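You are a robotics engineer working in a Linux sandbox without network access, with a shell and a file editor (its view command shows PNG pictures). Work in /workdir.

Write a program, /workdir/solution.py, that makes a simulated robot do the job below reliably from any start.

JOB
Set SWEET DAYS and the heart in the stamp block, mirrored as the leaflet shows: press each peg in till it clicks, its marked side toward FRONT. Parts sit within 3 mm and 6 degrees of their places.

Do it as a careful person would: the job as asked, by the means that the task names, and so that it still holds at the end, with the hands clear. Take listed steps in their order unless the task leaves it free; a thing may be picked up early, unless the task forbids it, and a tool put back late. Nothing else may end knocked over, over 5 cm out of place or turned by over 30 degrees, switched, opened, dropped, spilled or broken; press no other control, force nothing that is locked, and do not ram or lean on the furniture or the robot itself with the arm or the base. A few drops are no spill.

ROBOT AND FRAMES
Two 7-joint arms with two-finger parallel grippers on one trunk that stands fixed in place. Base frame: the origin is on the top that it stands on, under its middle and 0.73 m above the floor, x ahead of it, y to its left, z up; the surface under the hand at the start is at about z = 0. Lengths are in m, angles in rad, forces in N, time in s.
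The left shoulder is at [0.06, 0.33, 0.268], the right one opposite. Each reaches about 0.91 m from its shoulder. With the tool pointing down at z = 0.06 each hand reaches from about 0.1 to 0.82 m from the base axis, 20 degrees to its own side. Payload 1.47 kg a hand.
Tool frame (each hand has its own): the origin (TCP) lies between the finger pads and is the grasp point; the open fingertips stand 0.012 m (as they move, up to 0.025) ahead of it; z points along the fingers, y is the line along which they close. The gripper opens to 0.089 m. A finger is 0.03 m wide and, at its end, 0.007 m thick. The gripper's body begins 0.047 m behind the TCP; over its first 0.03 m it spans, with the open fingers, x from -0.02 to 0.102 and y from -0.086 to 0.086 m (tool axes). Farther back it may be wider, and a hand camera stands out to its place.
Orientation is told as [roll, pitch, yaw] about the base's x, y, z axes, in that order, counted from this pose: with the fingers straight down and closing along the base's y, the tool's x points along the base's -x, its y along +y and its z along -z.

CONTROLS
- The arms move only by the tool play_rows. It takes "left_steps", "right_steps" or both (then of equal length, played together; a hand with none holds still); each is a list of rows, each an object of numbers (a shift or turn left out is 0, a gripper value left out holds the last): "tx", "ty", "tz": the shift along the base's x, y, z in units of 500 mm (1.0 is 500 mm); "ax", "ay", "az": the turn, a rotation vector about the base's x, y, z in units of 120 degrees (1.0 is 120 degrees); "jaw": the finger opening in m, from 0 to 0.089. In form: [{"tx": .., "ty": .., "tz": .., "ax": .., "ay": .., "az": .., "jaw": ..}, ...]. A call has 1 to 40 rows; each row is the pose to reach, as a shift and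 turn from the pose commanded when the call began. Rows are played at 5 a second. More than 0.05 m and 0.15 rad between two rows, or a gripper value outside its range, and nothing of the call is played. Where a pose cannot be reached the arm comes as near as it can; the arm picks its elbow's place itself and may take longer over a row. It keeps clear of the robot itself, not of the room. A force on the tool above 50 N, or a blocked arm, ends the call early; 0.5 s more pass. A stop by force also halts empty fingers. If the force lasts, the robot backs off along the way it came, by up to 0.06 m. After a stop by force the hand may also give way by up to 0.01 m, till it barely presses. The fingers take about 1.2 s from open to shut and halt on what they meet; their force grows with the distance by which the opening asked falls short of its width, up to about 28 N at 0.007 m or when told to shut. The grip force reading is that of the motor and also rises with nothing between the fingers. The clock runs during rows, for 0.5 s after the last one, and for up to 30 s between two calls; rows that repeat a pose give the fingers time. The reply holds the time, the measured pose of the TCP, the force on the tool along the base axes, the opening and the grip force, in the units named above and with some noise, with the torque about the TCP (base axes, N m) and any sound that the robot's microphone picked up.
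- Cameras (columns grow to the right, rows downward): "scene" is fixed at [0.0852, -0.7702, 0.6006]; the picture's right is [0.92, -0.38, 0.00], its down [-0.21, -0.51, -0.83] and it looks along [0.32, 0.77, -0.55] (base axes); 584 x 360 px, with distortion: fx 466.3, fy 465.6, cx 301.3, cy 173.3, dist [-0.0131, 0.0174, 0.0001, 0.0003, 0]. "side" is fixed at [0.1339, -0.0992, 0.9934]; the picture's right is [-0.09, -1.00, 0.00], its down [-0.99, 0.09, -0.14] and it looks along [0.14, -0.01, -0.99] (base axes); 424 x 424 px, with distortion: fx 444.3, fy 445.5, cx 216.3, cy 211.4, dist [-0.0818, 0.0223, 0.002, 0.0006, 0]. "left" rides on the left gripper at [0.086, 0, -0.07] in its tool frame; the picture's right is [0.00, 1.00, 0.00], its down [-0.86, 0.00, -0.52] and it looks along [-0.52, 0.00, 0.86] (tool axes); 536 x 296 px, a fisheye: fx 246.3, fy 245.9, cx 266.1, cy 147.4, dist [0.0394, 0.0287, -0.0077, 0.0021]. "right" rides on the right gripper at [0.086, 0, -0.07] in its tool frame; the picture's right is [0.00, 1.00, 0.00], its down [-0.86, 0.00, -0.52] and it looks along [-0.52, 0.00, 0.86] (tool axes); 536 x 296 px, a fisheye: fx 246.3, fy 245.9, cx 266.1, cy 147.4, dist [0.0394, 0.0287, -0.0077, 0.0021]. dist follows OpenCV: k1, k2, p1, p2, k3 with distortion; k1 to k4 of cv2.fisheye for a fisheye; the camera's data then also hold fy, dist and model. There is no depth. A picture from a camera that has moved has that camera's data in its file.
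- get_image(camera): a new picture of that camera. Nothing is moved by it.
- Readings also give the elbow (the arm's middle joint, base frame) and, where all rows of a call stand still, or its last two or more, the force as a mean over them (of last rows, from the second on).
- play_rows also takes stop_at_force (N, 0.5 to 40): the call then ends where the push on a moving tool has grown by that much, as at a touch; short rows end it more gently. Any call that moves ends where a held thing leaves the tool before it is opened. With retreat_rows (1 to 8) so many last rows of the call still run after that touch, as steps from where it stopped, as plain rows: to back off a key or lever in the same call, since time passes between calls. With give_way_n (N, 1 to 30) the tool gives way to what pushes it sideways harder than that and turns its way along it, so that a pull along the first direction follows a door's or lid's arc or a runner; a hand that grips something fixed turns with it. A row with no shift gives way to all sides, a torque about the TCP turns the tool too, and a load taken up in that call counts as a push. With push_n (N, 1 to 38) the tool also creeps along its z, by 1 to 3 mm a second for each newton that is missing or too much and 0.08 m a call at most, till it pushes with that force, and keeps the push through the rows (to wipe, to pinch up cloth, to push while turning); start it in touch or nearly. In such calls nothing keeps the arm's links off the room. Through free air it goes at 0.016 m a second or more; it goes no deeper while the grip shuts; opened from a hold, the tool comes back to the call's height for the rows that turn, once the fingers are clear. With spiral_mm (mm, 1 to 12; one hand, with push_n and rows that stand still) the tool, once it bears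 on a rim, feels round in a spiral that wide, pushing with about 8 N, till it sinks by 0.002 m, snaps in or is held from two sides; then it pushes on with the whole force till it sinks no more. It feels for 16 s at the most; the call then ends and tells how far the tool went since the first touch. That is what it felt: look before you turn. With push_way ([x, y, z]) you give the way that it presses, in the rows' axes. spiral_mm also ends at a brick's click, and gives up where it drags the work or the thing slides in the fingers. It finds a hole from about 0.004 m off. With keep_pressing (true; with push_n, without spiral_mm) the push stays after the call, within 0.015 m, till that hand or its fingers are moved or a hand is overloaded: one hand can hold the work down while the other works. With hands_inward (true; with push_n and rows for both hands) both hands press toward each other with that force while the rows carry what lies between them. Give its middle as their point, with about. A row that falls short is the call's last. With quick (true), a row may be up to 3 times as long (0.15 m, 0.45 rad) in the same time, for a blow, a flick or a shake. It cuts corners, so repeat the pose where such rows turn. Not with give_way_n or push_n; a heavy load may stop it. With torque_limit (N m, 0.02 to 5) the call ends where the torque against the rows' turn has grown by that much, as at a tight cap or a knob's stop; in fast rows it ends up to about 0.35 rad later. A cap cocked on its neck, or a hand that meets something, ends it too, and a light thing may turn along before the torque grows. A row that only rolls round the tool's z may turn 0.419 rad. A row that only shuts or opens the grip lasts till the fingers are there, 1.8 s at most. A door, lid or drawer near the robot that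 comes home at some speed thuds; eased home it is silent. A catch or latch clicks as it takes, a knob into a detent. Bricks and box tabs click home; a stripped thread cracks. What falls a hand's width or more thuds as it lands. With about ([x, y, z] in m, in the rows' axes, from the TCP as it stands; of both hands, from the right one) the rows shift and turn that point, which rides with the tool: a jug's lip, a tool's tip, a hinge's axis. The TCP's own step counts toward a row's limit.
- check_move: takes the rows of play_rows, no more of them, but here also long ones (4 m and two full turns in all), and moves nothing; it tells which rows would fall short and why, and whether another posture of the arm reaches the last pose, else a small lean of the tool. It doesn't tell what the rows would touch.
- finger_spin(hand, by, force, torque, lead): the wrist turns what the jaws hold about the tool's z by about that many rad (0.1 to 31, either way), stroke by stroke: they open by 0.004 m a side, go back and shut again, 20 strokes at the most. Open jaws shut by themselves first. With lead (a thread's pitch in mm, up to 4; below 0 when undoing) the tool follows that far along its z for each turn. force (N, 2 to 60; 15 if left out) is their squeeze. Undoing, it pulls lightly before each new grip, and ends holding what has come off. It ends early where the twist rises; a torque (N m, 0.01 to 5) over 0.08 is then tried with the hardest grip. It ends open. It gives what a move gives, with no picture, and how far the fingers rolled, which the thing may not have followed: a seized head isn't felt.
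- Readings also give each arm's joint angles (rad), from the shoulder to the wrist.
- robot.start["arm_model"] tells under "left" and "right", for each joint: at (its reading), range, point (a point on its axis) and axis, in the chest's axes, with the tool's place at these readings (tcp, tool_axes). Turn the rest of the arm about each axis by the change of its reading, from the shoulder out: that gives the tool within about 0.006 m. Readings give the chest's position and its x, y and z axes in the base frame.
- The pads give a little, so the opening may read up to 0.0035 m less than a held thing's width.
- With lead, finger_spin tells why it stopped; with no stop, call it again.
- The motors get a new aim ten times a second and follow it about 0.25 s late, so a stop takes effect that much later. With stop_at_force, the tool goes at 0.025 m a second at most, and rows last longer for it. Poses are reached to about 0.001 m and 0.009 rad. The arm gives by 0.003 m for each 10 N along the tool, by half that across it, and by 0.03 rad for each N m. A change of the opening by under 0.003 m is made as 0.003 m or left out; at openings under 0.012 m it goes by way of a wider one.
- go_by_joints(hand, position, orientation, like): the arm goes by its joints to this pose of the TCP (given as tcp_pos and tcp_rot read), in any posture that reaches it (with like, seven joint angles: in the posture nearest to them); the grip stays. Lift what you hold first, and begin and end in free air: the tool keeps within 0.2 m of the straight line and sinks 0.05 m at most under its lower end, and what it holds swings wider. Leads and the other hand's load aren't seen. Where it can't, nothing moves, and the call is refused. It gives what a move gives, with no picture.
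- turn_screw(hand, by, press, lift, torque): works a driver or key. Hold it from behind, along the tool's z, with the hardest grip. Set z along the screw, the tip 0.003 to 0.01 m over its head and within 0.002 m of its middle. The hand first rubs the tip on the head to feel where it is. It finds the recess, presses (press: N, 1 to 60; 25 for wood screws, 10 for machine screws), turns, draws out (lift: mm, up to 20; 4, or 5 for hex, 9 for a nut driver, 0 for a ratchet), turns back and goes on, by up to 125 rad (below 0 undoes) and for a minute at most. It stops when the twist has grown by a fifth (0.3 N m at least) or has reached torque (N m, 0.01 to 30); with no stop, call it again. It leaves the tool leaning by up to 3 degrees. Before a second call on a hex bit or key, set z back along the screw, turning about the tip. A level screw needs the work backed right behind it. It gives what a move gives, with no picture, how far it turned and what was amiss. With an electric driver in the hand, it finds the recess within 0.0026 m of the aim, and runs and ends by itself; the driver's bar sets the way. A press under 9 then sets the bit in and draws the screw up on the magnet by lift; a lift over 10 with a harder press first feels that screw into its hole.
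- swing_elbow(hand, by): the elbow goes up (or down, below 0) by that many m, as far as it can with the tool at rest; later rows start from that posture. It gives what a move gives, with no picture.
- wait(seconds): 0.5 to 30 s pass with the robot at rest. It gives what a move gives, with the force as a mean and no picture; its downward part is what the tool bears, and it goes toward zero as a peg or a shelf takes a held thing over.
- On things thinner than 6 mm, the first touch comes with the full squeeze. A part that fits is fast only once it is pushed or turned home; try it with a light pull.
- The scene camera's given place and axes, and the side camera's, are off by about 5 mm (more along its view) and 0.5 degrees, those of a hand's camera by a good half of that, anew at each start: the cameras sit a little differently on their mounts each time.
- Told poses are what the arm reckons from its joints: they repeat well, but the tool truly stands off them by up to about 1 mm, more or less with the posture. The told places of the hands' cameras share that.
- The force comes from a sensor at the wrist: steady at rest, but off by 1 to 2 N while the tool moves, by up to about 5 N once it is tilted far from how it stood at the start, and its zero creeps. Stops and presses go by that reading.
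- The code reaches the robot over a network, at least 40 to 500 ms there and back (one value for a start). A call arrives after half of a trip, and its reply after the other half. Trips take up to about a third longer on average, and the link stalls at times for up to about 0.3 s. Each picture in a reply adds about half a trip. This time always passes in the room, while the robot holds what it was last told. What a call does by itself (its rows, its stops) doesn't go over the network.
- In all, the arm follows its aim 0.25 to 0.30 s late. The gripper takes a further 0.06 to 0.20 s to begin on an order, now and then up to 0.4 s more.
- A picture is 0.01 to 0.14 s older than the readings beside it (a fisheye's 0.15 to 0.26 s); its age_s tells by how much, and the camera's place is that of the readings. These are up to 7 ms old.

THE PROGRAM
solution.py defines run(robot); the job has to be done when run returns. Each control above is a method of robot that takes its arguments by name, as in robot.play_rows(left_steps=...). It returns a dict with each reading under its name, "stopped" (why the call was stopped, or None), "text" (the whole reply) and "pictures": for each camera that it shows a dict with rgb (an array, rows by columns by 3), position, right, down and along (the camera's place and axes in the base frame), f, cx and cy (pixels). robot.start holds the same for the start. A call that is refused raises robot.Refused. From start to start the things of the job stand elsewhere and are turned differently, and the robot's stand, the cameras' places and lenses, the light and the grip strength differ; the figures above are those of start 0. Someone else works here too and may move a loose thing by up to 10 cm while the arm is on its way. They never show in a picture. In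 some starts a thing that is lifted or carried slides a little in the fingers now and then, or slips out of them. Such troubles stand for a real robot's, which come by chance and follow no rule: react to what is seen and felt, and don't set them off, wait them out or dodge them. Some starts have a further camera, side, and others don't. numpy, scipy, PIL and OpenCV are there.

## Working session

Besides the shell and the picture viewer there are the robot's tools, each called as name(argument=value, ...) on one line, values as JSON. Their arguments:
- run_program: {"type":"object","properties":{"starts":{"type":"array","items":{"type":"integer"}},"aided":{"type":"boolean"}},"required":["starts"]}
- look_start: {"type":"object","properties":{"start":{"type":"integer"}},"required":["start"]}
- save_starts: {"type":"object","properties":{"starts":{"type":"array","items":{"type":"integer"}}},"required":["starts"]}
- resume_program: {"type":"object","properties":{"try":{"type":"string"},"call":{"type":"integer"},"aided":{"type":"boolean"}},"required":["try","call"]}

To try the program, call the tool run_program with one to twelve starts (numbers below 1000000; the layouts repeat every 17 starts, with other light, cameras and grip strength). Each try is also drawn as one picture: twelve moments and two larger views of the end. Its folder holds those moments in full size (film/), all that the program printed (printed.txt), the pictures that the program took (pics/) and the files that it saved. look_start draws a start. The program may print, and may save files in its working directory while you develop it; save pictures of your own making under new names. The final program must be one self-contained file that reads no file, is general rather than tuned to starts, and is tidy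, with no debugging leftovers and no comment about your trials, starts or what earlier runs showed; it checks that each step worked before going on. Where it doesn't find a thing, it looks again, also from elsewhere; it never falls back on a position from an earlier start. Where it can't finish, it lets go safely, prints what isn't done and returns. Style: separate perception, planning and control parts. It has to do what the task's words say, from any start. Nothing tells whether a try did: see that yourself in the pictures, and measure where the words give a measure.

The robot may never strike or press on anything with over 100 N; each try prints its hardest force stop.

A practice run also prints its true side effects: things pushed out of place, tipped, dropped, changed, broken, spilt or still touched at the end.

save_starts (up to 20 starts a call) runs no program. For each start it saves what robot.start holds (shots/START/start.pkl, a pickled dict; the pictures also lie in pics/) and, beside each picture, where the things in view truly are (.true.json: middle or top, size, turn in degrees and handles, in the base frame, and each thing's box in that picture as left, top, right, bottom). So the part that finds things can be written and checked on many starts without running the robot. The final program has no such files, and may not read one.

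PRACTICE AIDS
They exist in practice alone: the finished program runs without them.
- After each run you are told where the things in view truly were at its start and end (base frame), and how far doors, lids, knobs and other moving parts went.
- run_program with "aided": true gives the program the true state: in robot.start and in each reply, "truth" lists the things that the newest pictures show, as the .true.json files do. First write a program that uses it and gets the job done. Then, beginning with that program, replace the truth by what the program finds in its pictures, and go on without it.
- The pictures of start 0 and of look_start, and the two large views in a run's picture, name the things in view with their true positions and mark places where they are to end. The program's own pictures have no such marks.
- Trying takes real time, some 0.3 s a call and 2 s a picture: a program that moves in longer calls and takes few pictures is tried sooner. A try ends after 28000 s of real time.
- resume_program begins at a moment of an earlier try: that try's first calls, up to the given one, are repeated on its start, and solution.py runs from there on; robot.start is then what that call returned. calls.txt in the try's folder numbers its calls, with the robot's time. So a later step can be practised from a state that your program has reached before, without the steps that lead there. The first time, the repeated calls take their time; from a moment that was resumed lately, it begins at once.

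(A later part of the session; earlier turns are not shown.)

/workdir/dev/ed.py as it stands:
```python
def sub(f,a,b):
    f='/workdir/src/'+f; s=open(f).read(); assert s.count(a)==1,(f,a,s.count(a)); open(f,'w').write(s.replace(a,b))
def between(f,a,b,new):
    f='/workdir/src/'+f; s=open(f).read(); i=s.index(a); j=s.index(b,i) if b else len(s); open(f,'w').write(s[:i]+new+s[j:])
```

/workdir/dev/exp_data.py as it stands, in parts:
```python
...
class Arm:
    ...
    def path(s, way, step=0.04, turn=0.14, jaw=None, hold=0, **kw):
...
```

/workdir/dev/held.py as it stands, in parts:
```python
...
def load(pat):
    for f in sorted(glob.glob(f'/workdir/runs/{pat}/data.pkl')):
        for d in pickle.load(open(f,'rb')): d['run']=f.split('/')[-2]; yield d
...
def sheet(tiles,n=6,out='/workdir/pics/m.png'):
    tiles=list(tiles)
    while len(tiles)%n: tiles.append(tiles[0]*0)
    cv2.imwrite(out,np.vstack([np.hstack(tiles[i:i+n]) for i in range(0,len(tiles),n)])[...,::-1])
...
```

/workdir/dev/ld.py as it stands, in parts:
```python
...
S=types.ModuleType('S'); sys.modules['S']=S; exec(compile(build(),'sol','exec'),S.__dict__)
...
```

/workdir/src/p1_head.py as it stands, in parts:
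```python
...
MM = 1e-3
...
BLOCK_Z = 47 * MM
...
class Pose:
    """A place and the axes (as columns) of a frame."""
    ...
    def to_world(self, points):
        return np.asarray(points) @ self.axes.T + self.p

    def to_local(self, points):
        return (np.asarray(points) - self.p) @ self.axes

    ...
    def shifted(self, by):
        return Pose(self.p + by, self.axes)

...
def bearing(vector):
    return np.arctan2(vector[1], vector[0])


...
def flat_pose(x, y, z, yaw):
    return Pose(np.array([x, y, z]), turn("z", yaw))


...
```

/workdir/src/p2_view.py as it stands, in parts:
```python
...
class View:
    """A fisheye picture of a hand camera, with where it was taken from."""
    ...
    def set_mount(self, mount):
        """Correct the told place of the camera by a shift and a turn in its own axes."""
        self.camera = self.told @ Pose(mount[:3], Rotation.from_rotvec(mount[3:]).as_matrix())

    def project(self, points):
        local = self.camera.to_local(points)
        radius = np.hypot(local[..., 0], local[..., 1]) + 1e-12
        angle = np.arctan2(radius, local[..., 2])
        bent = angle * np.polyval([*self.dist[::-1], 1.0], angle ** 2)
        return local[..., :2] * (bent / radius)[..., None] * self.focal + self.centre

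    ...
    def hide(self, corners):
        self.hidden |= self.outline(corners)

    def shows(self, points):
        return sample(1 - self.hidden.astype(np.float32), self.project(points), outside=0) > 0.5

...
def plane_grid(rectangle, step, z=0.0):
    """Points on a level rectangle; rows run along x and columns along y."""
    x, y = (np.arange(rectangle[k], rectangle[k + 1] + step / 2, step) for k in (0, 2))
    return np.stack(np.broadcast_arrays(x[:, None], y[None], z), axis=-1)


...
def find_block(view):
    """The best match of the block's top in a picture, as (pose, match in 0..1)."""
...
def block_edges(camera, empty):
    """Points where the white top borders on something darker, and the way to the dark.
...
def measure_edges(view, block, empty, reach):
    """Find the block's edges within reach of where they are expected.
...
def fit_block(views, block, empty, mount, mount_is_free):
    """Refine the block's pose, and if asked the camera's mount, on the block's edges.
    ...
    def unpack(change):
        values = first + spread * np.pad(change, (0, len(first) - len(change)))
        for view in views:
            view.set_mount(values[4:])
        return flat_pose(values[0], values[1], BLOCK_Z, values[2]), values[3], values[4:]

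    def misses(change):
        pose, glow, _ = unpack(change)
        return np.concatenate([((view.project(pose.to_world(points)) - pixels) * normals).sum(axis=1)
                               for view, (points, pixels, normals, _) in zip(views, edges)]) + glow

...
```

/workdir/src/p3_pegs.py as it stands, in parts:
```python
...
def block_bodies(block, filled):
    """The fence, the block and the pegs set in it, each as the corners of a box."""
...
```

```bash
cd /workdir && cat runs/017_start102/log.txt | sed -e 's/ elb \[[^]]*\] q \[[^]]*\]//' -e 's/  */ /g' | cut -c1-170 | grep -vE "survey" | head -90
```

```text
 14 31.0 block [309.2 -99.4 47. ] 0.10 agree 0.82 [0.9 0.6 0.1]
 31 61.2 block [ 306.2 -103.8 47. ] 1.27 agree 0.63 [-1.9 3.4 1.1]
 49 94.1 inspect left S -> S stands [378.8 40.2 31.5] yaw -91 
 50 94.1 TAKE left S grasp [378.9 45.2 57. ] h-91 t-0 tw-49 release [ 333.3 -140.4 77. ] h-90 t0 tw-30
 56 106.3 held [ 333.2 -145.7 83.3] 
 56 106.3 block [309. -99.6 47. ] 0.23 agree 0.91
 58 112.6 play_rows left [ 333.8 -140.1 76.5] F [-0.7 1. 1.7] w18.0 it sank and bears again, or is held from two snap [[0.0001, 0.0003, -0.0079]] 
 68 126.7 inspect right W -> W stands [ 246.5 -243.8 31.5] yaw -89 
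 69 126.7 TAKE right W grasp [ 246.5 -238.8 57. ] h91 t0 tw65 release [ 330.6 -121.3 77. ] h91 t0 tw54
 75 138.8 held [ 330.6 -125.8 83.4] 
 75 138.8 block [ 306.3 -106.6 47. ] 1.44 agree 0.22
 77 146.4 play_rows right [ 334.1 -122.2 76.6] F [-0.8 -0.7 1.9] w18.0 it sank and bears again, or is held from two snap [[0.0026, -0.002, -0.0091]] 
 87 161.4 inspect left E -> E stands [249.4 40. 31.5] yaw -90 
 88 161.4 TAKE left E grasp [249.4 45. 57. ] h-90 t-0 tw-33 release [333. -94.5 77. ] h-90 t0 tw-33
 94 173.6 held [333.2 -99.8 82.8] 
 94 173.6 block [ 308.7 -100.1 47. ] 0.02 agree 0.97
 96 180.2 play_rows left [333.7 -95.3 77. ] F [-1.1 0.9 1.8] w18.0 it sank and bears again, or is held from two snap [[-0.0003, 0.0005, -0.0067]] 
106 194.8 inspect right E -> E lies [ 364.4 -315.8 27. ] yaw -91 
107 194.8 TAKE right E grasp [ 364.2 -333.1 50.7] h-91 t-30 tw-90 release [ 417.7 -381.8 48.9] h-92 t60 tw-84
112 211.9 play_rows right [ 417.1 -382.1 45.7] F [-0.6 -0.1 0.5] w18.0 the force on the tool changed by as much as 
121 226.5 inspect right E -> None
124 232.3 inspect right E -> E stands [ 361.5 -338.8 31.5] yaw 87 
125 232.3 TAKE right E grasp [ 361.3 -343.8 57. ] h-93 t-0 tw-90 release [329.6 -75.3 77. ] h91 t0 tw48
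132 251.5 held [330. -80.9 83.8] 
132 251.5 block [ 306.4 -106.6 47. ] 0.92 agree 0.21
133 253.8 play_rows right [329.6 -74.7 104.2] F [-0.4 0.1 -0.3] w18.0 the force on the tool changed by as much as 
133 253.8 MISHAP something is in the way of its socket
136 264.0 play_rows right [ 362. -343.7 57.6] F [-0.6 -0.7 0.8] w18.0 the force on the tool changed by as much as 
147 282.6 strays around [ 308.7 -100.1 47. ]
159 302.4 inspect right E -> E stands [ 358.1 -338.8 31.5] yaw 88 
160 302.4 TAKE right E grasp [ 358. -343.8 57. ] h-92 t-0 tw-89 release [329.6 -75.3 77. ] h91 t0 tw48
167 321.5 held [329.9 -80.6 84.5] 
167 321.5 block [ 306.6 -106.7 47. ] 0.95 agree 0.21
168 323.8 play_rows right [329.6 -75. 104.1] F [-0.5 -0.6 1.1] w18.0 the force on the tool changed by as much as 
168 323.8 MISHAP something is in the way of its socket
171 333.8 play_rows right [ 358. -343.2 57.2] F [-0.6 -0.5 0.8] w18.0 the force on the tool changed by as much as 
182 352.4 strays around [ 308.7 -100.1 47. ]
194 372.3 inspect right E -> E stands [ 354.2 -330.7 31.5] yaw 89 
195 372.3 TAKE right E grasp [ 354.2 -330.7 57. ] h-1 t-0 tw-1 release [ 353. -364.9 57. ] h-7 t-0 tw0
200 385.8 play_rows right [ 353.5 -364.4 56.9] F [-0.5 -0.5 0.5] w18.0 the force on the tool changed by as much as 
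209 397.8 inspect right E -> E stands [ 353.5 -361.7 31.5] yaw 85 
210 397.8 TAKE right E grasp [ 353.2 -366.7 57. ] h-95 t-0 tw-87 release [329.6 -75.3 77. ] h91 t0 tw48
217 414.5 held [329.5 -80. 83.6] 
217 414.5 block [ 306.7 -106.6 47. ] 1.17 agree 0.22
219 422.0 play_rows right [333.3 -73.9 77. ] F [-0.2 -0.3 1.3] w18.0 it sank and bears again, or is held from two snap [[0.0024, -0.0001, -0.0093]] 
231 440.6 inspect right T -> T stands [ 246. -328.3 31.5] yaw -180 
232 440.6 TAKE right T grasp [ 251. -328.3 57. ] h0 t-0 tw-1 release [329.1 -52.3 77. ] h91 t0 tw45
238 454.2 held [329.4 -57.7 83.8] 
238 454.2 block [ 303.6 -106.8 47. ] 1.24 agree 0.12
240 464.2 play_rows right [334. -53.4 76.6] F [-0.6 0. 1.9] w18.0 it sank and bears again, or is held from two snap [[0.0043, -0.0018, -0.0092]] 
250 480.6 inspect left D -> D stands [314.4 85.5 31.5] yaw -87 
251 480.6 TAKE left D grasp [314.1 90.4 57. ] h-87 t-0 tw-44 release [ 284.7 -141.1 77. ] h-90 t0 tw-25
257 493.2 held [ 284.7 -146. 83. ] 
257 493.2 block [308.6 -99.8 47. ] -0.06 agree 0.95
259 499.9 play_rows left [ 285.1 -140.8 76.6] F [-0.7 0.8 1.4] w18.0 it sank and bears again, or is held from two snap [[-0.0003, 0.0003, -0.0066]] 
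269 515.6 inspect right A -> A stands [ 376.9 -244.8 31.5] yaw -74 
270 515.6 TAKE right A grasp [ 375.5 -240. 57. ] h106 t0 tw90 release [ 282.6 -122.3 77. ] h91 t0 tw48
276 527.5 held [ 283.2 -127. 83.4] 
276 527.5 block [ 308.6 -105.5 47. ] 1.11 agree 0.99
278 539.7 play_rows right [ 285.3 -121.9 77.2] F [-0.7 -1.2 1.2] w18.0 it sank and bears again, or is held from two snap [[-0.0003, 0.0008, -0.0098]] 
288 555.8 inspect left Y -> Y stands [249.5 130.3 31.5] yaw -106 
289 555.8 TAKE left Y grasp [250.8 135.1 57. ] h-106 t-0 tw-60 release [284.6 -94.7 77. ] h-90 t0 tw-28
295 568.9 held [284.8 -99.7 83.4] 
295 568.9 block [ 308.5 -100. 47. ] -0.10 agree 0.97
297 575.5 play_rows left [285. -95.3 76.4] F [-0.2 0.6 1.5] w18.0 it sank and bears again, or is held from two snap [[-0.0002, 0.0001, -0.0067]] 
306 588.4 inspect left S -> S stands [379.4 130.1 31.5] yaw 1 
307 588.4 TAKE left S grasp [374.4 130.1 57. ] h1 t0 tw33 release [284.5 -72. 77. ] h-90 t0 tw-29
313 601.6 held [283.9 -77.1 83.3] 
313 601.6 block [ 308.4 -100. 47. ] -0.01 agree 0.97
315 608.5 play_rows left [285.3 -71.8 77.1] F [-1.3 1.5 1.7] w18.0 it sank and bears again, or is held from two snap [[-0.0002, 0.0001, -0.0065]] 
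325 622.6 inspect right heart -> heart stands [ 311.4 -288.6 31.5] yaw -89 
326 622.6 TAKE right heart grasp [ 311.3 -283.6 57. ] h91 t0 tw80 release [283.6 -54.9 77. ] h91 t0 tw40
332 635.1 held [283.9 -60.2 83.4] 
332 635.1 block [ 310. -105.2 47. ] 0.97 agree 0.88
334 651.0 play_rows right [286.9 -52.5 77. ] F [-1.5 -0.7 2.4] w18.0 it sank and bears again, or is held from two snap [[0.0015, 0.0007, -0.0097]] 
338 657.6 end cpu 18
```

View /workdir/runs/017_start102/film.png

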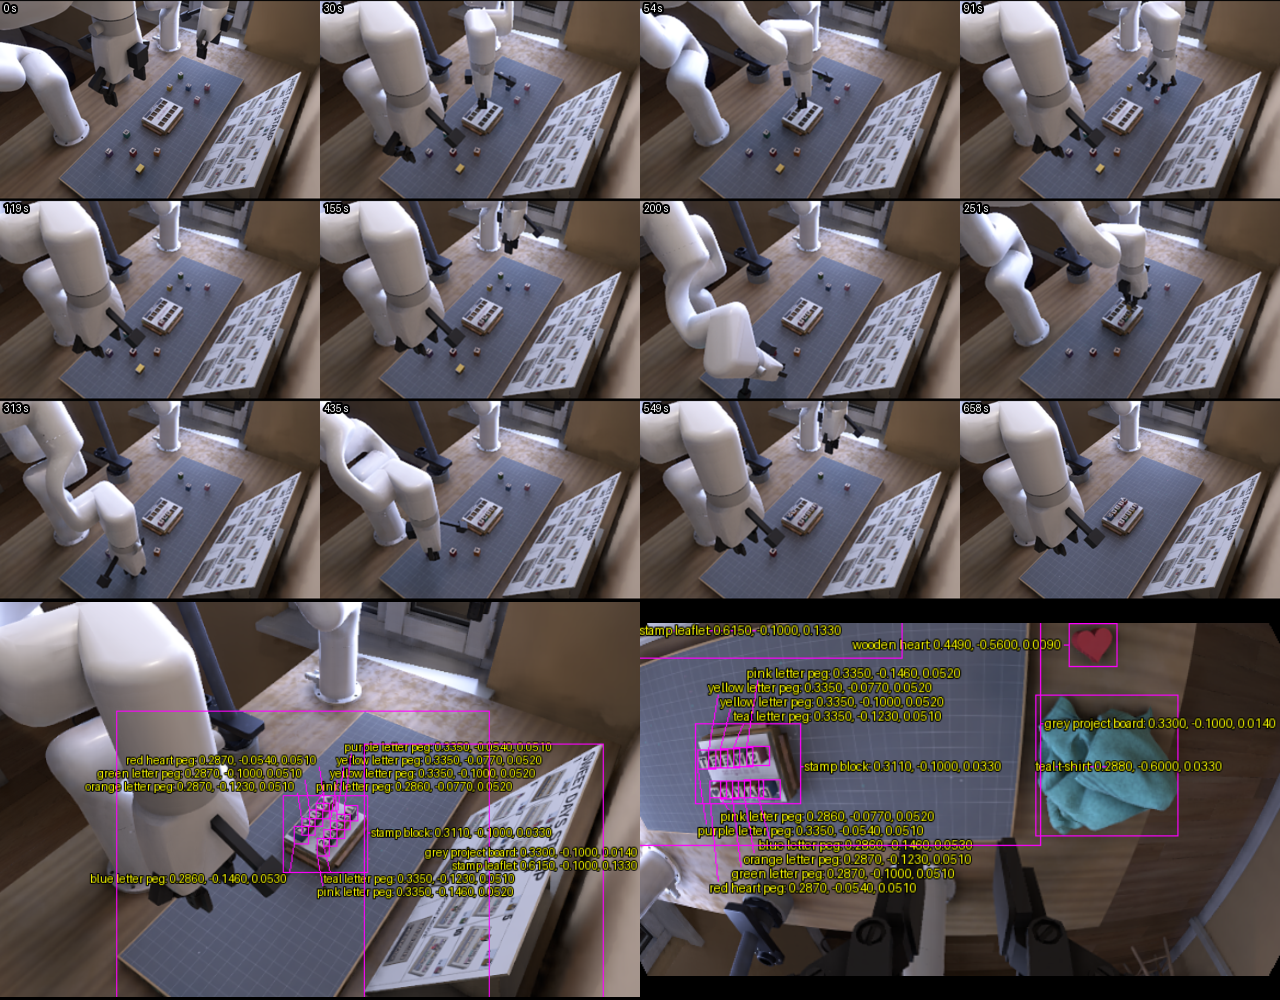

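```bash
cd /workdir && cat src/p2_view.py; grep -h " block " runs/017_*/log.txt | grep -E "\] *$" | cut -c1-120
```

```text
# --------------------------------------------------------------------------
# Perception: pictures
# --------------------------------------------------------------------------

class View:
    """A fisheye picture of a hand camera, with where it was taken from."""

    def __init__(self, picture, tool, opening, mount, white):
        self.rgb = np.asarray(picture["rgb"], np.float32)
        self.white = white
        self.told = Pose(np.asarray(picture["position"], float),
                         np.array([picture[k] for k in ("right", "down", "along")], float).T)
        self.focal = np.array([picture["f"], picture["fy"]])
        self.centre = np.array([picture["cx"], picture["cy"]])
        self.dist = np.asarray(picture["dist"], float)
        self.tool = tool
        self.set_mount(mount)
        self.hidden = self.rgb.max(axis=2) < 0
        for side in (-1, 1):
            for low, high in (((-17, -1, -14), (17, 14, 27)), ((-16, 2, -60), (16, 26, 2)),
                              ((-10, 10, -60), (10, 55, -12))):
                finger = box_corners(low, high) * MM + [0, opening / 2, 0]
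                self.hide(tool.to_world(finger * [1, side, 1]))

    def set_mount(self, mount):
        """Correct the told place of the camera by a shift and a turn in its own axes."""
        self.camera = self.told @ Pose(mount[:3], Rotation.from_rotvec(mount[3:]).as_matrix())

    def project(self, points):
        local = self.camera.to_local(points)
        radius = np.hypot(local[..., 0], local[..., 1]) + 1e-12
        angle = np.arctan2(radius, local[..., 2])
        bent = angle * np.polyval([*self.dist[::-1], 1.0], angle ** 2)
        return local[..., :2] * (bent / radius)[..., None] * self.focal + self.centre

    def outline(self, corners):
        """The pixels that a convex body covers."""
        mask = np.zeros(self.rgb.shape[:2], np.uint8)
        between = (corners[:, None] + corners[None]).reshape(-1, 3) / 2
        cv2.fillConvexPoly(mask, cv2.convexHull(self.project(between).round().astype(np.int32)), 1)
        return mask > 0

    def hide(self, corners):
        self.hidden |= self.outline(corners)

    def shows(self, points):
        return sample(1 - self.hidden.astype(np.float32), self.project(points), outside=0) > 0.5

    def patch(self, points, image=None):
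        return sample(self.rgb if image is None else image, self.project(points))

    def chroma(self, rgb):
        """Colours without their brightness, as complex numbers whose angle is the hue."""
        return np.log(rgb / self.white + 8) @ np.exp(2j * np.pi / 3 * np.arange(3)) * np.sqrt(2 / 3)


def sample(image, pixels, outside=None):
    """Interpolate an image at an array of (column, row) places."""
    count = pixels[..., 0].size
    places = np.zeros((-(-count // 1024) * 1024, 2), np.float32)
    places[:count] = pixels.reshape(-1, 2)
    border = cv2.BORDER_REPLICATE if outside is None else cv2.BORDER_CONSTANT
    values = cv2.remap(image, places.reshape(-1, 1024, 2), None, cv2.INTER_LINEAR,
                       borderMode=border, borderValue=outside or 0)
    values = values.reshape(len(places), -1)[:count]
    return values.reshape(pixels.shape[:-1] + image.shape[2:])


def plane_grid(rectangle, step, z=0.0):
    """Points on a level rectangle; rows run along x and columns along y."""
    x, y = (np.arange(rectangle[k], rectangle[k + 1] + step / 2, step) for k in (0, 2))
    return np.stack(np.broadcast_arrays(x[:, None], y[None], z), axis=-1)


def blur(image, sigma):
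    return cv2.GaussianBlur(image, (0, 0), sigma)


# --------------------------------------------------------------------------
# Perception: the block
# --------------------------------------------------------------------------

def find_block(view):
    """The best match of the block's top in a picture, as (pose, match in 0..1)."""
    step = 2 * MM
    grid = plane_grid((0.0, 0.8, -0.6, 0.6), step, BLOCK_Z)
    seen = view.shows(grid)
    light = np.log(view.patch(grid).mean(axis=2) + 10)
    light = blur(np.where(seen, light, np.median(light[seen])).astype(np.float32), 1.0)
    window = plane_grid((-0.084, 0.084, -0.084, 0.084), step)
    best = (None, 0.0)
    for yaw in np.radians(np.arange(0, 360, 4)):
        local = flat_pose(0, 0, 0, yaw).to_local(window)
        pattern = np.where(inside(PLATE, local), 1.0, 0.2)
        for dark in [FRONT_STRIP] + [socket_rectangle(k) for k in range(len(SOCKETS))]:
            pattern[inside(dark, local)] = -0.3
        match = cv2.matchTemplate(light, blur(pattern.astype(np.float32), 1.0), cv2.TM_CCOEFF_NORMED)
        row, column = np.unravel_index(match.argmax(), match.shape)
        if match[row, column] > best[1]:
            middle = grid[row + len(window) // 2, column + len(window) // 2]
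            best = (flat_pose(*middle, yaw), float(match[row, column]))
    return best


def block_edges(camera, empty):
    """Points where the white top borders on something darker, and the way to the dark.

    camera is in the block's frame. Rims are left out where their wall is in view."""
    points, ways = [], []
    shapes = [(FRONT_STRIP, -1, False), (PLATE, 1, True)]
    shapes += [(socket_rectangle(k), -1, True) for k in empty]
    for rectangle, outward, has_wall in shapes:
        for k, bound in enumerate(rectangle):
            across, along = k // 2, 1 - k // 2
            way = np.eye(3)[across] * outward * (1 if k % 2 else -1)
            if has_wall and (camera[across] - bound) * way[across] > -4 * MM:
                continue
            start, end = rectangle[2 * along:2 * along + 2]
            for place in np.arange(start + 3 * MM, end - 2.5 * MM, 3 * MM):
                points.append(np.eye(3)[across] * bound + np.eye(3)[along] * place)
                ways.append(way)
    return np.array(points), np.array(ways)


def measure_edges(view, block, empty, reach):
    """Find the block's edges within reach of where they are expected.

    Gives the model's points, the pixels found for them, the edges' normals in the picture
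    and the number of points that were in view."""
    points, ways = block_edges(block.to_local(view.camera.p), empty)
    offsets = np.linspace(-reach, reach, 41)
    probes = block.to_world(points[:, None] + offsets[:, None] * ways[:, None])
    light = blur(view.rgb.mean(axis=2), 0.6)
    profile = view.patch(probes, light)
    fall = cv2.GaussianBlur(-np.gradient(profile, axis=1), (9, 1), 1.5)
    peak = fall.argmax(axis=1)
    rows = np.arange(len(points))
    in_view = view.shows(probes).all(axis=1)
    good = (in_view & (peak > 1) & (peak < len(offsets) - 2)
            & (profile[:, :20].max(axis=1) > 1.25 * profile[:, 21:].min(axis=1)))
    weight = np.maximum(fall - 0.6 * fall[rows, peak][:, None], 0) + 1e-9
    found = block.to_world(points + ways * (weight @ offsets / weight.sum(axis=1))[:, None])
    pixels = view.project(found)
    along = view.project(found + np.cross(UP, ways) @ block.axes.T * MM) - pixels
    normals = along[:, ::-1] * [1, -1] / np.linalg.norm(along, axis=1, keepdims=True)
    darker = view.project(found + ways @ block.axes.T * MM) - pixels
    normals *= np.sign((normals * darker).sum(axis=1, keepdims=True))
    return points[good], pixels[good], normals[good], in_view.sum()


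def fit_block(views, block, empty, mount, mount_is_free):
    """Refine the block's pose, and if asked the camera's mount, on the block's edges.

    Gives (pose, mount, the share of the edge points in view that agree with them)."""
    spread = np.r_[3 * MM, 3 * MM, 0.03, 0.5, 2 * MM, 2 * MM, 4 * MM, [0.004] * 3]
    first = np.r_[block.p[:2], bearing(block.axes[:, 0]), 0.0, mount]
    change = np.zeros(10 if mount_is_free else 4)

    def unpack(change):
        values = first + spread * np.pad(change, (0, len(first) - len(change)))
        for view in views:
            view.set_mount(values[4:])
        return flat_pose(values[0], values[1], BLOCK_Z, values[2]), values[3], values[4:]

    def misses(change):
        pose, glow, _ = unpack(change)
        return np.concatenate([((view.project(pose.to_world(points)) - pixels) * normals).sum(axis=1)
                               for view, (points, pixels, normals, _) in zip(views, edges)]) + glow

    def cost(change):
        miss = misses(change) / scale
        return np.r_[scale * np.sign(miss) * np.sqrt(np.log1p(miss ** 2)), 0.5 * change]

    for reach in (7, 5, 3, 2, 1.6) if mount_is_free else (3, 2, 1.6):
        edges = [measure_edges(view, unpack(change)[0], empty, reach * MM) for view in views]
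        scale = 0.3 * reach
        change = least_squares(cost, change, max_nfev=20).x
    agree = (np.abs(misses(change)) < 0.8).sum() / max(sum(edge[3] for edge in edges), 40)
    pose, _, mount = unpack(change)
    return pose, mount, agree


def white_of(view, block):
    """The colour that the block's white top has in this camera."""
    middle = plane_grid(np.array([-10, 10, -60, 60]) * MM, 2 * MM)
    white = np.median(view.patch(block.to_world(middle)), axis=(0, 1)) + 1
    return white / white.mean()
 14  31.0 block [309.2 -99.4  47. ] 0.10 agree 0.82 [0.9 0.6 0.1]
 31  61.2 block [ 306.2 -103.8   47. ] 1.27 agree 0.63 [-1.9  3.4  1.1]
 14  28.3 block [359.9  49.7  47. ] 0.06 agree 0.91 [0.2 0.9 2.4]
 31  55.4 block [360.5  49.9  47. ] 0.07 agree 0.91 [-0.2 -0.5  2.2]
 14  24.8 block [359.7  -0.2  47. ] -0.05 agree 0.93 [ 0.2 -1.1 -0.8]
 31  48.9 block [360.6   1.7  47. ] 0.21 agree 0.91 [ 0.8 -0.5  3.9]
 14  27.5 block [359.5  99.9  47. ] 0.17 agree 0.93 [ 0.3 -1.3 -4.3]
 31  53.6 block [360.8  99.8  47. ] -0.06 agree 0.87 [-1.7 -2.  -1.1]
 14  27.1 block [360.2   0.4  47. ] -0.01 agree 0.90 [ 0.9 -0.5 -1.6]
 31  52.8 block [360.6   0.6  47. ] 0.06 agree 0.84 [-2.7  1.3  0.6]
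 14  31.8 block [359.9 100.   47. ] 0.16 agree 0.98 [0.7 0.2 4.1]
 31  61.0 block [360.1  99.6  47. ] -0.03 agree 0.87 [1.4 2.6 1.6]
 14  30.4 block [309.9 -99.7  47. ] 0.13 agree 0.86 [ 0.3  3.  -0.5]
 31  59.9 block [309.  -99.4  47. ] 0.23 agree 0.89 [ 2.2  2.9 -1.5]
 14  27.4 block [359.5  -0.2  47. ] -0.14 agree 0.89 [ 2.2  1.3 -4.6]
 31  53.0 block [361.   -1.3  47. ] 0.32 agree 0.81 [ 0.  -0.8 -3.9]
 14  27.8 block [360.5 -50.   47. ] -0.07 agree 0.87 [-1.9  1.3  2.9]
 31  52.4 block [360.3 -49.6  47. ] 0.29 agree 0.81 [-1.   0.7 -2.9]
```

```bash
cd /workdir && cat dev/ld.py; cat > dev/t_cal.py <<'E'
import sys; sys.path.insert(0,'/workdir/dev')
from held import *
np.set_printoptions(precision=1,suppress=True)
def cal_sets(pat):
    runs={}
    for d in load(pat):
        if d['call']<=36 and d['tag'] in('calibrate','look_around'): runs.setdefault((d['run'],d['side']),[]).append(d)
    return runs
def fresh(d): return S.View(d['pic'],S.Pose(d['p'],d['R']),d['w'],np.zeros(6),np.ones(3))
if __name__=='__main__':
    ds=cal_sets('017_start102')[('017_start102','right')]
    V=[fresh(d) for d in ds]
    b,m=S.find_block(V[0]); print(b.p*1000,np.degrees(S.bearing(b.axes[:,0])),m)
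    b2,mo,ag=S.fit_block(V,b,range(10),np.zeros(6),True); print(b2.p*1000,mo*1000,ag)
    T=[]
    for v in V:
        im=cv2.resize(v.rgb.astype(np.uint8),None,fx=2,fy=2,interpolation=cv2.INTER_CUBIC)
        pts,_=S.block_edges(b2.to_local(v.camera.p),range(10))
        for p in v.project(b2.to_world(pts)): cv2.circle(im,tuple((p*2+.5).round().astype(int)),1,(255,0,0),-1)
        T.append(im[:,200:900])
    sheet(T,2)
E
python dev/t_cal.py
```

```text
import glob,sys,types
def build():
    return ''.join(open(f).read() for f in sorted(glob.glob('/workdir/src/p*.py')))
S=types.ModuleType('S'); sys.modules['S']=S; exec(compile(build(),'sol','exec'),S.__dict__)
def view(d,mount=None):
    import numpy as np
    return S.View(d['pic'],S.Pose(d['p'],d['R']),d['w'],np.zeros(6) if mount is None else mount,np.array([.94,.96,1.1]))
[ 304. -102.   47.] 0.0 0.7883414626121521
[ 306.2 -103.8   47. ] [ -1.9   3.4   1.1  12.4  10.6 -11.1] 0.6335078534031413
```

View /workdir/pics/m.png

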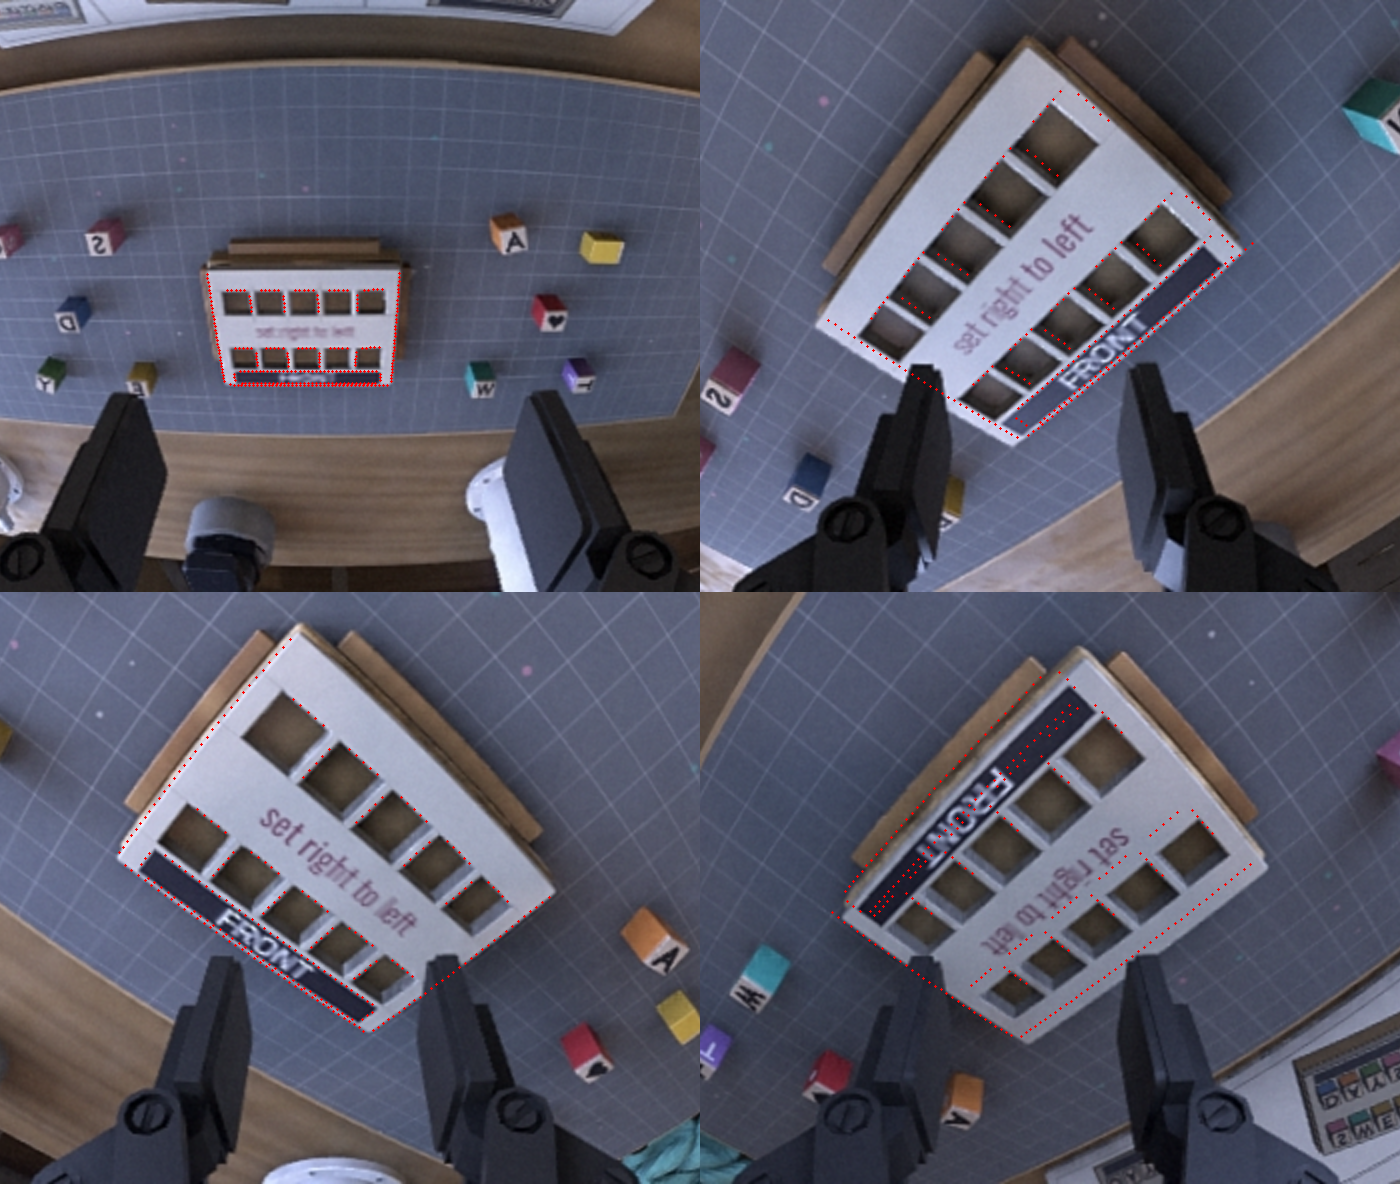

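```bash
cd /workdir && grep -h " block " runs/01[0-7]_*/log.txt | grep -vE "\] *$" | sed -e 's/.*agree //' | sort -n | awk '{a[NR]=$1} END{print NR; for(i=1;i<=25;i++) printf "%s ",a[i]; print ""}'; grep " block " runs/01[0-7]_*/log.txt | grep -vE "\] *$" | awk '$NF<0.75' | cut -c1-120; ls runs/*/data.pkl | wc -l
```

```text
301
0.12 0.21 0.21 0.22 0.22 0.75 0.86 0.88 0.88 0.88 0.88 0.88 0.89 0.89 0.89 0.90 0.90 0.91 0.91 0.91 0.91 0.91 0.91 0.91 0.91 
runs/017_start102/log.txt: 75 138.8 block [ 306.3 -106.6   47. ] 1.44 agree 0.22
runs/017_start102/log.txt:132 251.5 block [ 306.4 -106.6   47. ] 0.92 agree 0.21
runs/017_start102/log.txt:167 321.5 block [ 306.6 -106.7   47. ] 0.95 agree 0.21
runs/017_start102/log.txt:217 414.5 block [ 306.7 -106.6   47. ] 1.17 agree 0.22
runs/017_start102/log.txt:238 454.2 block [ 303.6 -106.8   47. ] 1.24 agree 0.12
54
```

```bash
cd /workdir && python - <<'E'
import sys; sys.path.insert(0,'dev')
from ed import *
between('p2_view.py','def find_block(view):','    seen = view.shows(grid)','''def find_block(view, near=None):
    """The best match of the block's top in a picture, anywhere or near a pose, as (pose, match in 0..1)."""
    step = 2 * MM
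    area, yaws = (0.0, 0.8, -0.6, 0.6), np.radians(np.arange(0, 360, 4))
    if near:
        area = np.repeat(near.p[:2], 2) + 0.102 * np.array([-1, 1, -1, 1])
        yaws = bearing(near.axes[:, 0]) + np.radians(np.arange(-5, 6))
    grid = plane_grid(area, step, BLOCK_Z)
''')
sub('p2_view.py','''    for yaw in np.radians(np.arange(0, 360, 4)):
''','''    for yaw in yaws:
''')
sub('p2_view.py','''    best = (None, 0.0)
''','''    best = (None, -np.inf)
''')
sub('p2_view.py','''    Gives (pose, mount, the share of the edge points in view that agree with them)."""''','''    With an unknown mount each view shows the block at a place of its own, where its edges are sought first.
    Gives (pose, mount, the share of the edge points that agree with them in the worst view)."""''')
between('p2_view.py','''    def misses(change):''','''def white_of''','''    def misses(change):
        pose, glow, _ = unpack(change)
        return [((view.project(pose.to_world(points)) - pixels) * normals).sum(axis=1) + glow
                for view, (points, pixels, normals, _) in zip(views, edges)]

    def cost(change):
        miss = np.concatenate(misses(change)) / tolerance
        return np.r_[tolerance * np.sign(miss) * np.sqrt(np.log1p(miss ** 2)), 0.5 * change]

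    places = [find_block(view, block)[0] if mount_is_free else block for view in views]
    for reach, tolerance in [(4, 10), (4, 1.2)] * mount_is_free + [(3, 0.9), (2, 0.6), (1.6, 0.5)]:
        edges = [measure_edges(view, place, empty, reach * MM) for view, place in zip(views, places)]
        change = least_squares(cost, change, max_nfev=20).x
        block, _, mount = unpack(change)
        places = [block] * len(views)
    return block, mount, min((np.abs(miss) < 0.8).sum() / max(edge[3], 40) for miss, edge in zip(misses(change), edges))


''')
E
cat > dev/t_cal2.py <<'E'
import sys; sys.path.insert(0,'/workdir/dev')
from t_cal import *
from multiprocessing import Pool
cv2.setNumThreads(1)
def one(f):
    out=[]
    for (run,side),ds in cal_sets(f).items():
        if len(ds)!=4: continue
        rng=np.random.default_rng(1); row=[]
        for k in range(4):
            V=[fresh(d) for d in ds]
            e=np.r_[rng.normal(size=3)*0.002,rng.normal(size=3)*0.005]*(k>0)*(1+(k>2))
            for v in V: v.set_mount(e); v.told=v.camera
            b,m=S.find_block(V[0])
            b2,mo,ag=S.fit_block(V,b,range(10),np.zeros(6),True)
            if k==0: ref=b2.p; row.append('%s %.2f m%.2f ag%.2f'%(b2.p[:2]*1000,np.degrees(S.bearing(b2.axes[:,0])),m,ag))
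            else: row.append('%.1f/%.2f'%(np.linalg.norm(b2.p-ref)*1000,ag))
        out.append('%s %s %s'%(run,side[0],'  '.join(row)))
    return out
if __name__=='__main__':
    runs=[f.split('/')[-2] for f in sorted(glob.glob('/workdir/runs/01[0-7]*/data.pkl'))]
    with Pool(8) as p:
        for o in p.imap(one,runs):
            for l in o: print(l)
E
nproc; OMP_NUM_THREADS=1 python dev/t_cal2.py
```

```text
2
010_start0 l [ 310.5 -100. ] 0.02 m0.72 ag0.59  0.0/0.60  0.0/0.57  0.0/0.57
010_start0 r [311.1 -99.6] 0.13 m0.77 ag0.62  0.0/0.59  0.0/0.61  0.0/0.62
010_start1 l [360.1  50.4] -0.07 m0.76 ag0.66  0.0/0.67  0.0/0.68  0.0/0.67
010_start1 r [358.6  51.2] 0.13 m0.75 ag0.63  0.0/0.63  0.0/0.62  0.0/0.64
010_start10 l [309.6 -49.7] -0.11 m0.79 ag0.78  0.0/0.76  0.0/0.77  0.0/0.78
010_start10 r [310.2 -50.2] 0.23 m0.81 ag0.55  0.0/0.57  0.0/0.56  0.0/0.60
010_start14 l [309.9 100.6] 0.14 m0.77 ag0.52  0.0/0.59  0.0/0.55  0.0/0.56
010_start14 r [308.9 100.6] 0.12 m0.74 ag0.49  0.0/0.50  0.0/0.52  0.0/0.53
010_start15 l [360.5 100.3] 0.09 m0.69 ag0.73  0.0/0.73  0.0/0.74  0.0/0.72
010_start15 r [359.9 101. ] 0.11 m0.71 ag0.63  0.0/0.68  0.0/0.64  0.0/0.67
010_start3 l [359.6 101.1] 0.21 m0.77 ag0.79  0.0/0.77  0.0/0.77  0.0/0.77
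010_start3 r [359.6 100.3] -0.04 m0.77 ag0.58  0.0/0.56  0.0/0.56  0.0/0.57
010_start4 l [360.4  -0.1] -0.00 m0.82 ag0.63  0.0/0.60  0.0/0.59  0.0/0.62
010_start4 r [361.    0.8] 0.02 m0.81 ag0.59  0.0/0.60  0.0/0.63  0.0/0.60
010_start6 l [ 310.2 -100.1] -0.19 m0.74 ag0.48  0.0/0.48  0.0/0.44  0.0/0.47
010_start6 r [309.9 -99.3] 0.08 m0.76 ag0.63  0.0/0.65  0.0/0.64  0.0/0.69
011_start34 l [309.9 -99.1] -0.01 m0.76 ag0.40  0.0/0.37  0.0/0.44  0.0/0.41
011_start34 r [309.3 -99.7] 0.28 m0.80 ag0.68  0.0/0.67  0.0/0.69  0.0/0.70
011_start36 l [359.6  -0.6] -0.13 m0.79 ag0.75  0.0/0.74  0.0/0.75  0.0/0.77
011_start36 r [360.3   1.1] 0.47 m0.79 ag0.48  0.0/0.49  0.0/0.49  0.0/0.48
011_start37 l [360.3  99.5] 0.54 m0.77 ag0.82  0.0/0.83  0.0/0.83  0.0/0.83
011_start37 r [360.6 101. ] 0.05 m0.79 ag0.80  0.0/0.80  0.0/0.82  0.0/0.82
011_start39 l [360.2 100.6] 0.34 m0.67 ag0.72  0.0/0.72  0.0/0.72  0.0/0.71
011_start39 r [358.3 100.8] -0.00 m0.72 ag0.59  0.0/0.59  0.0/0.58  0.0/0.62
011_start41 l [359.9   0.3] -0.15 m0.78 ag0.69  0.0/0.65  0.0/0.68  0.0/0.63
011_start41 r [359.9   0.7] 0.10 m0.76 ag0.60  0.0/0.62  0.0/0.59  0.0/0.60
011_start42 l [360.2 -49.6] -0.18 m0.81 ag0.61  0.0/0.63  0.0/0.60  0.0/0.58
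011_start42 r [360.6 -48.8] 0.25 m0.77 ag0.69  0.0/0.70  0.0/0.68  0.0/0.69
011_start43 l [359.3   0.8] 0.05 m0.74 ag0.67  0.0/0.69  0.0/0.67  0.0/0.67
011_start43 r [358.3   1.2] 0.21 m0.77 ag0.85  0.0/0.87  0.0/0.85  0.0/0.84
011_start45 l [309.6   0.2] 0.07 m0.70 ag0.62  0.0/0.61  0.0/0.62  0.0/0.63
011_start45 r [310.9  -0.4] 0.10 m0.73 ag0.73  0.0/0.71  0.0/0.73  0.0/0.72
012_start51 l [310.  -99.7] -0.17 m0.72 ag0.70  0.0/0.67  0.0/0.67  0.0/0.70
012_start51 r [309.4 -99.3] 0.11 m0.77 ag0.66  0.0/0.68  0.0/0.69  0.0/0.70
012_start56 l [359.6 100. ] 0.08 m0.79 ag0.86  0.0/0.86  0.0/0.85  0.0/0.86
012_start56 r [359.5 100.8] -0.03 m0.75 ag0.59  0.0/0.61  0.0/0.60  0.0/0.63
012_start58 l [360.    0.4] -0.04 m0.71 ag0.77  0.0/0.75  0.0/0.76  0.0/0.77
012_start58 r [361.8  -0.6] 0.05 m0.74 ag0.61  0.0/0.65  0.0/0.62  0.0/0.62
012_start63 l [360.2   0.2] -0.03 m0.78 ag0.65  0.0/0.63  0.0/0.65  0.0/0.60
012_start63 r [360.9   0.4] 0.23 m0.78 ag0.65  0.0/0.65  0.0/0.66  0.0/0.65
013_start51 l [310.1 -99.6] -0.17 m0.72 ag0.71  0.0/0.71  0.0/0.70  0.0/0.66
013_start51 r [309.5 -99.3] 0.15 m0.76 ag0.62  0.0/0.62  0.0/0.63  0.0/0.63
013_start58 l [359.9   0.4] -0.05 m0.70 ag0.79  0.0/0.80  0.0/0.76  0.0/0.80
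013_start58 r [361.8  -0.6] -0.09 m0.75 ag0.59  0.0/0.59  0.0/0.63  0.0/0.61
013_start63 l [360.3   0.2] 0.13 m0.77 ag0.63  0.0/0.65  0.0/0.64  0.0/0.63
013_start63 r [361.    0.6] 0.11 m0.79 ag0.65  0.0/0.65  0.0/0.65  0.0/0.67
013_start65 l [309.5 100.6] 0.38 m0.78 ag0.65  0.0/0.65  0.0/0.61  0.0/0.61
013_start65 r [309.7 100.3] 0.04 m0.77 ag0.56  0.0/0.56  0.0/0.56  0.0/0.60
014_start51 l [310.1 -99.7] -0.12 m0.72 ag0.67  0.0/0.67  0.0/0.63  0.0/0.69
014_start51 r [309.5 -99.4] 0.21 m0.75 ag0.67  0.0/0.66  0.0/0.65  0.0/0.66
014_start58 l [360.1   0.4] -0.05 m0.70 ag0.80  0.0/0.77  0.0/0.79  0.0/0.81
014_start58 r [361.7  -0.4] -0.05 m0.75 ag0.59  0.0/0.61  0.0/0.62  0.0/0.61
014_start63 l [360.4   0. ] 0.17 m0.77 ag0.64  0.0/0.63  0.0/0.58  0.0/0.61
014_start63 r [360.9   0.5] 0.20 m0.78 ag0.67  0.0/0.64  0.0/0.65  0.0/0.65
014_start65 l [309.4 100.6] 0.42 m0.78 ag0.61  0.0/0.62  0.0/0.61  0.0/0.60
014_start65 r [309.7 100.2] 0.12 m0.76 ag0.57  0.0/0.56  0.0/0.57  0.0/0.56
015_start63 l [360.8   0.7] 0.07 m0.67 ag0.54  0.0/0.53  0.0/0.54  0.0/0.52
015_start63 r [361.5   1. ] 0.29 m0.69 ag0.59  0.0/0.58  0.0/0.59  0.0/0.60
016_start63 l [360.8   0.7] 0.04 m0.67 ag0.49  0.0/0.51  0.0/0.49  0.0/0.59
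016_start63 r [361.6   0.9] 0.15 m0.69 ag0.62  0.0/0.56  0.0/0.60  0.0/0.57
017_start102 l [309.2 -99.4] 0.10 m0.73 ag0.40  0.0/0.43  0.0/0.45  0.0/0.41
017_start102 r [ 309.6 -100.5] 0.11 m0.79 ag0.80  0.0/0.80  0.0/0.80  0.0/0.80
017_start103 l [359.9  49.8] 0.06 m0.71 ag0.66  0.0/0.68  0.0/0.61  0.0/0.65
017_start103 r [360.5  49.9] 0.06 m0.71 ag0.80  0.0/0.78  0.0/0.80  0.0/0.78
017_start104 l [359.7  -0.2] -0.05 m0.79 ag0.77  0.0/0.75  0.0/0.74  0.0/0.73
017_start104 r [360.6   1.7] 0.21 m0.80 ag0.69  0.0/0.71  0.0/0.73  0.0/0.72
017_start105 l [359.5  99.9] 0.18 m0.81 ag0.75  0.0/0.75  0.0/0.76  0.0/0.75
017_start105 r [360.8  99.8] -0.06 m0.78 ag0.59  0.0/0.60  0.0/0.57  0.0/0.62
017_start106 l [360.2   0.4] -0.01 m0.69 ag0.63  0.0/0.63  0.0/0.64  0.0/0.65
017_start106 r [360.6   0.6] 0.05 m0.71 ag0.62  0.0/0.63  0.0/0.63  0.0/0.64
017_start107 l [359.9 100. ] 0.16 m0.73 ag0.94  0.0/0.94  0.0/0.94  0.0/0.94
017_start107 r [360.1  99.6] -0.03 m0.78 ag0.66  0.0/0.65  0.0/0.67  0.0/0.66
017_start108 l [309.9 -99.7] 0.13 m0.73 ag0.52  0.0/0.54  0.0/0.54  0.0/0.55
017_start108 r [309.  -99.4] 0.23 m0.77 ag0.71  0.0/0.73  0.0/0.72  0.0/0.76
017_start109 l [359.5  -0.2] -0.13 m0.76 ag0.65  0.0/0.60  0.0/0.61  0.0/0.63
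017_start109 r [361.   -1.3] 0.33 m0.76 ag0.52  0.0/0.55  0.0/0.55  0.0/0.57
017_start110 l [360.5 -50. ] -0.06 m0.79 ag0.65  0.0/0.64  0.0/0.64  0.0/0.65
017_start110 r [360.3 -49.6] 0.29 m0.76 ag0.52  0.0/0.51  0.0/0.53  0.0/0.50
```

```bash
cd /workdir && python - <<'E'
import sys; sys.path.insert(0,'dev')
from ed import *
sub('p2_view.py','''    return block, mount, min((np.abs(miss) < 0.8).sum() / max(edge[3], 40) for miss, edge in zip(misses(change), edges))
''','''    shares = [(np.abs(miss) < 1.6).sum() / max(in_view, 40) for miss, (*_, in_view) in zip(misses(change), edges)]
    return block, mount, min(shares)
''')
E
cat > dev/t_cal3.py <<'E'
import sys; sys.path.insert(0,'/workdir/dev')
from t_cal import *
from multiprocessing import Pool
cv2.setNumThreads(1)
def one(f):
    cal=[];good=[];bad=[]
    for (run,side),ds in cal_sets(f).items():
        if len(ds)!=4: continue
        V=[fresh(d) for d in ds]
        b,m=S.find_block(V[0]); cal.append(S.fit_block(V,b,range(10),np.zeros(6),True)[2])
    rng=np.random.default_rng(0)
    for d in load(f):
        if d['tag']=='set_peg' and d['w']>0.012 and not (f=='017_start102' and d['side']=='right'):
            v=vw(d); b=S.Pose(*d['block']); n=d['done']
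            v.hide((v.tool@S.Pose(*d['grip'])).to_world(1.3*S.PEG_CORNERS))
            for body in S.block_bodies(b,range(n))[2:]: v.hide(body)
            r=S.fit_block([v],b,range(n,10),d['mount'],False); good.append(r[2])
            a=rng.uniform(0,7); off=rng.uniform(2,8)*1e-3*np.array([np.cos(a),np.sin(a),0])
            q=S.fit_block([v],b.shifted(off),range(n,10),d['mount'],False); bad.append((np.linalg.norm(off)*1000,np.linalg.norm(q[0].p-r[0].p)*1000,q[2]))
    return cal,good,bad
if __name__=='__main__':
    runs=[f.split('/')[-2] for f in sorted(glob.glob('/workdir/runs/01[0-7]*/data.pkl'))]
    with Pool(2) as p: R=p.map(one,runs)
    np.set_printoptions(precision=2,linewidth=200)
    print('cal',np.sort(sum((r[0] for r in R),[]))[:15]); print('good',np.sort(sum((r[1] for r in R),[]))[:15])
    B=np.array(sum((r[2] for r in R),[])); print(len(B),'converged',(B[:,1]<0.5).sum(),'largest offset converged',np.sort(B[B[:,1]<0.5,0])[-5:],'smallest failed',np.sort(B[B[:,1]>=0.5,0])[:8]); W=B[B[:,1]>=0.5]; print(W[np.argsort(-W[:,2])][:15])
E
OMP_NUM_THREADS=1 python dev/t_cal3.py
```

```text
cal [0.4  0.4  0.48 0.48 0.49 0.49 0.52 0.52 0.52 0.52 0.54 0.55 0.56 0.57 0.58]
good [0.9  0.91 0.91 0.91 0.92 0.93 0.93 0.93 0.93 0.93 0.93 0.93 0.94 0.94 0.94]
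294 converged 127 largest offset converged [3.62 3.62 3.62 3.62 4.54] smallest failed [3.05 3.05 3.05 3.05 3.05 3.05 3.05 3.62]
[[3.05 3.12 0.97]
 [4.54 3.55 0.96]
 [4.54 4.24 0.96]
 [4.54 3.68 0.96]
 [3.05 3.01 0.96]
 [3.05 3.62 0.95]
 [3.05 3.64 0.94]
 [3.05 2.62 0.93]
 [4.54 7.19 0.92]
 [3.05 2.89 0.92]
 [6.38 5.22 0.89]
 [4.54 3.5  0.84]
 [4.54 4.02 0.84]
 [3.62 2.88 0.84]
 [6.38 7.55 0.82]]
```

```bash
cd /workdir && python - <<'E'
import sys; sys.path.insert(0,'dev')
from ed import *
sub('p2_view.py','''    shares = [(np.abs(miss) < 1.6).sum()''','''    edges = [measure_edges(view, block, empty, 3 * MM) for view in views]
    shares = [(np.abs(miss) < 1.6).sum()''')
E
OMP_NUM_THREADS=1 python dev/t_cal3.py; cat > dev/t_cal4.py <<'E'
import sys; sys.path.insert(0,'/workdir/dev')
from t_cal import *
ds=cal_sets('017_start102')[('017_start102','right')]
V=[fresh(d) for d in ds]
S.find_block=lambda v,near=None:(near,1)
print(S.fit_block(V,S.flat_pose(.3062,-.1038,.047,0.022),range(10),np.array([-1.9,3.4,1.1,12.4,10.6,-11.1])*1e-3,False)[2])
E
python dev/t_cal4.py
```

```text
cal [0.63 0.65 0.66 0.69 0.72 0.73 0.73 0.73 0.73 0.74 0.75 0.75 0.76 0.76 0.76]
good [0.92 0.93 0.93 0.93 0.93 0.94 0.94 0.95 0.95 0.95 0.95 0.95 0.95 0.95 0.95]
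294 converged 127 largest offset converged [3.62 3.62 3.62 3.62 4.54] smallest failed [3.05 3.05 3.05 3.05 3.05 3.05 3.05 3.62]
[[3.05 3.12 0.96]
 [4.54 3.55 0.94]
 [3.05 3.62 0.94]
 [3.05 3.64 0.94]
 [3.05 3.01 0.93]
 [4.54 4.24 0.93]
 [4.54 3.68 0.93]
 [3.05 2.89 0.93]
 [3.05 2.62 0.92]
 [4.54 7.19 0.92]
 [6.38 5.22 0.88]
 [4.54 3.2  0.84]
 [4.54 4.02 0.84]
 [4.54 3.5  0.84]
 [3.62 2.88 0.83]]
0.34080717488789236
```

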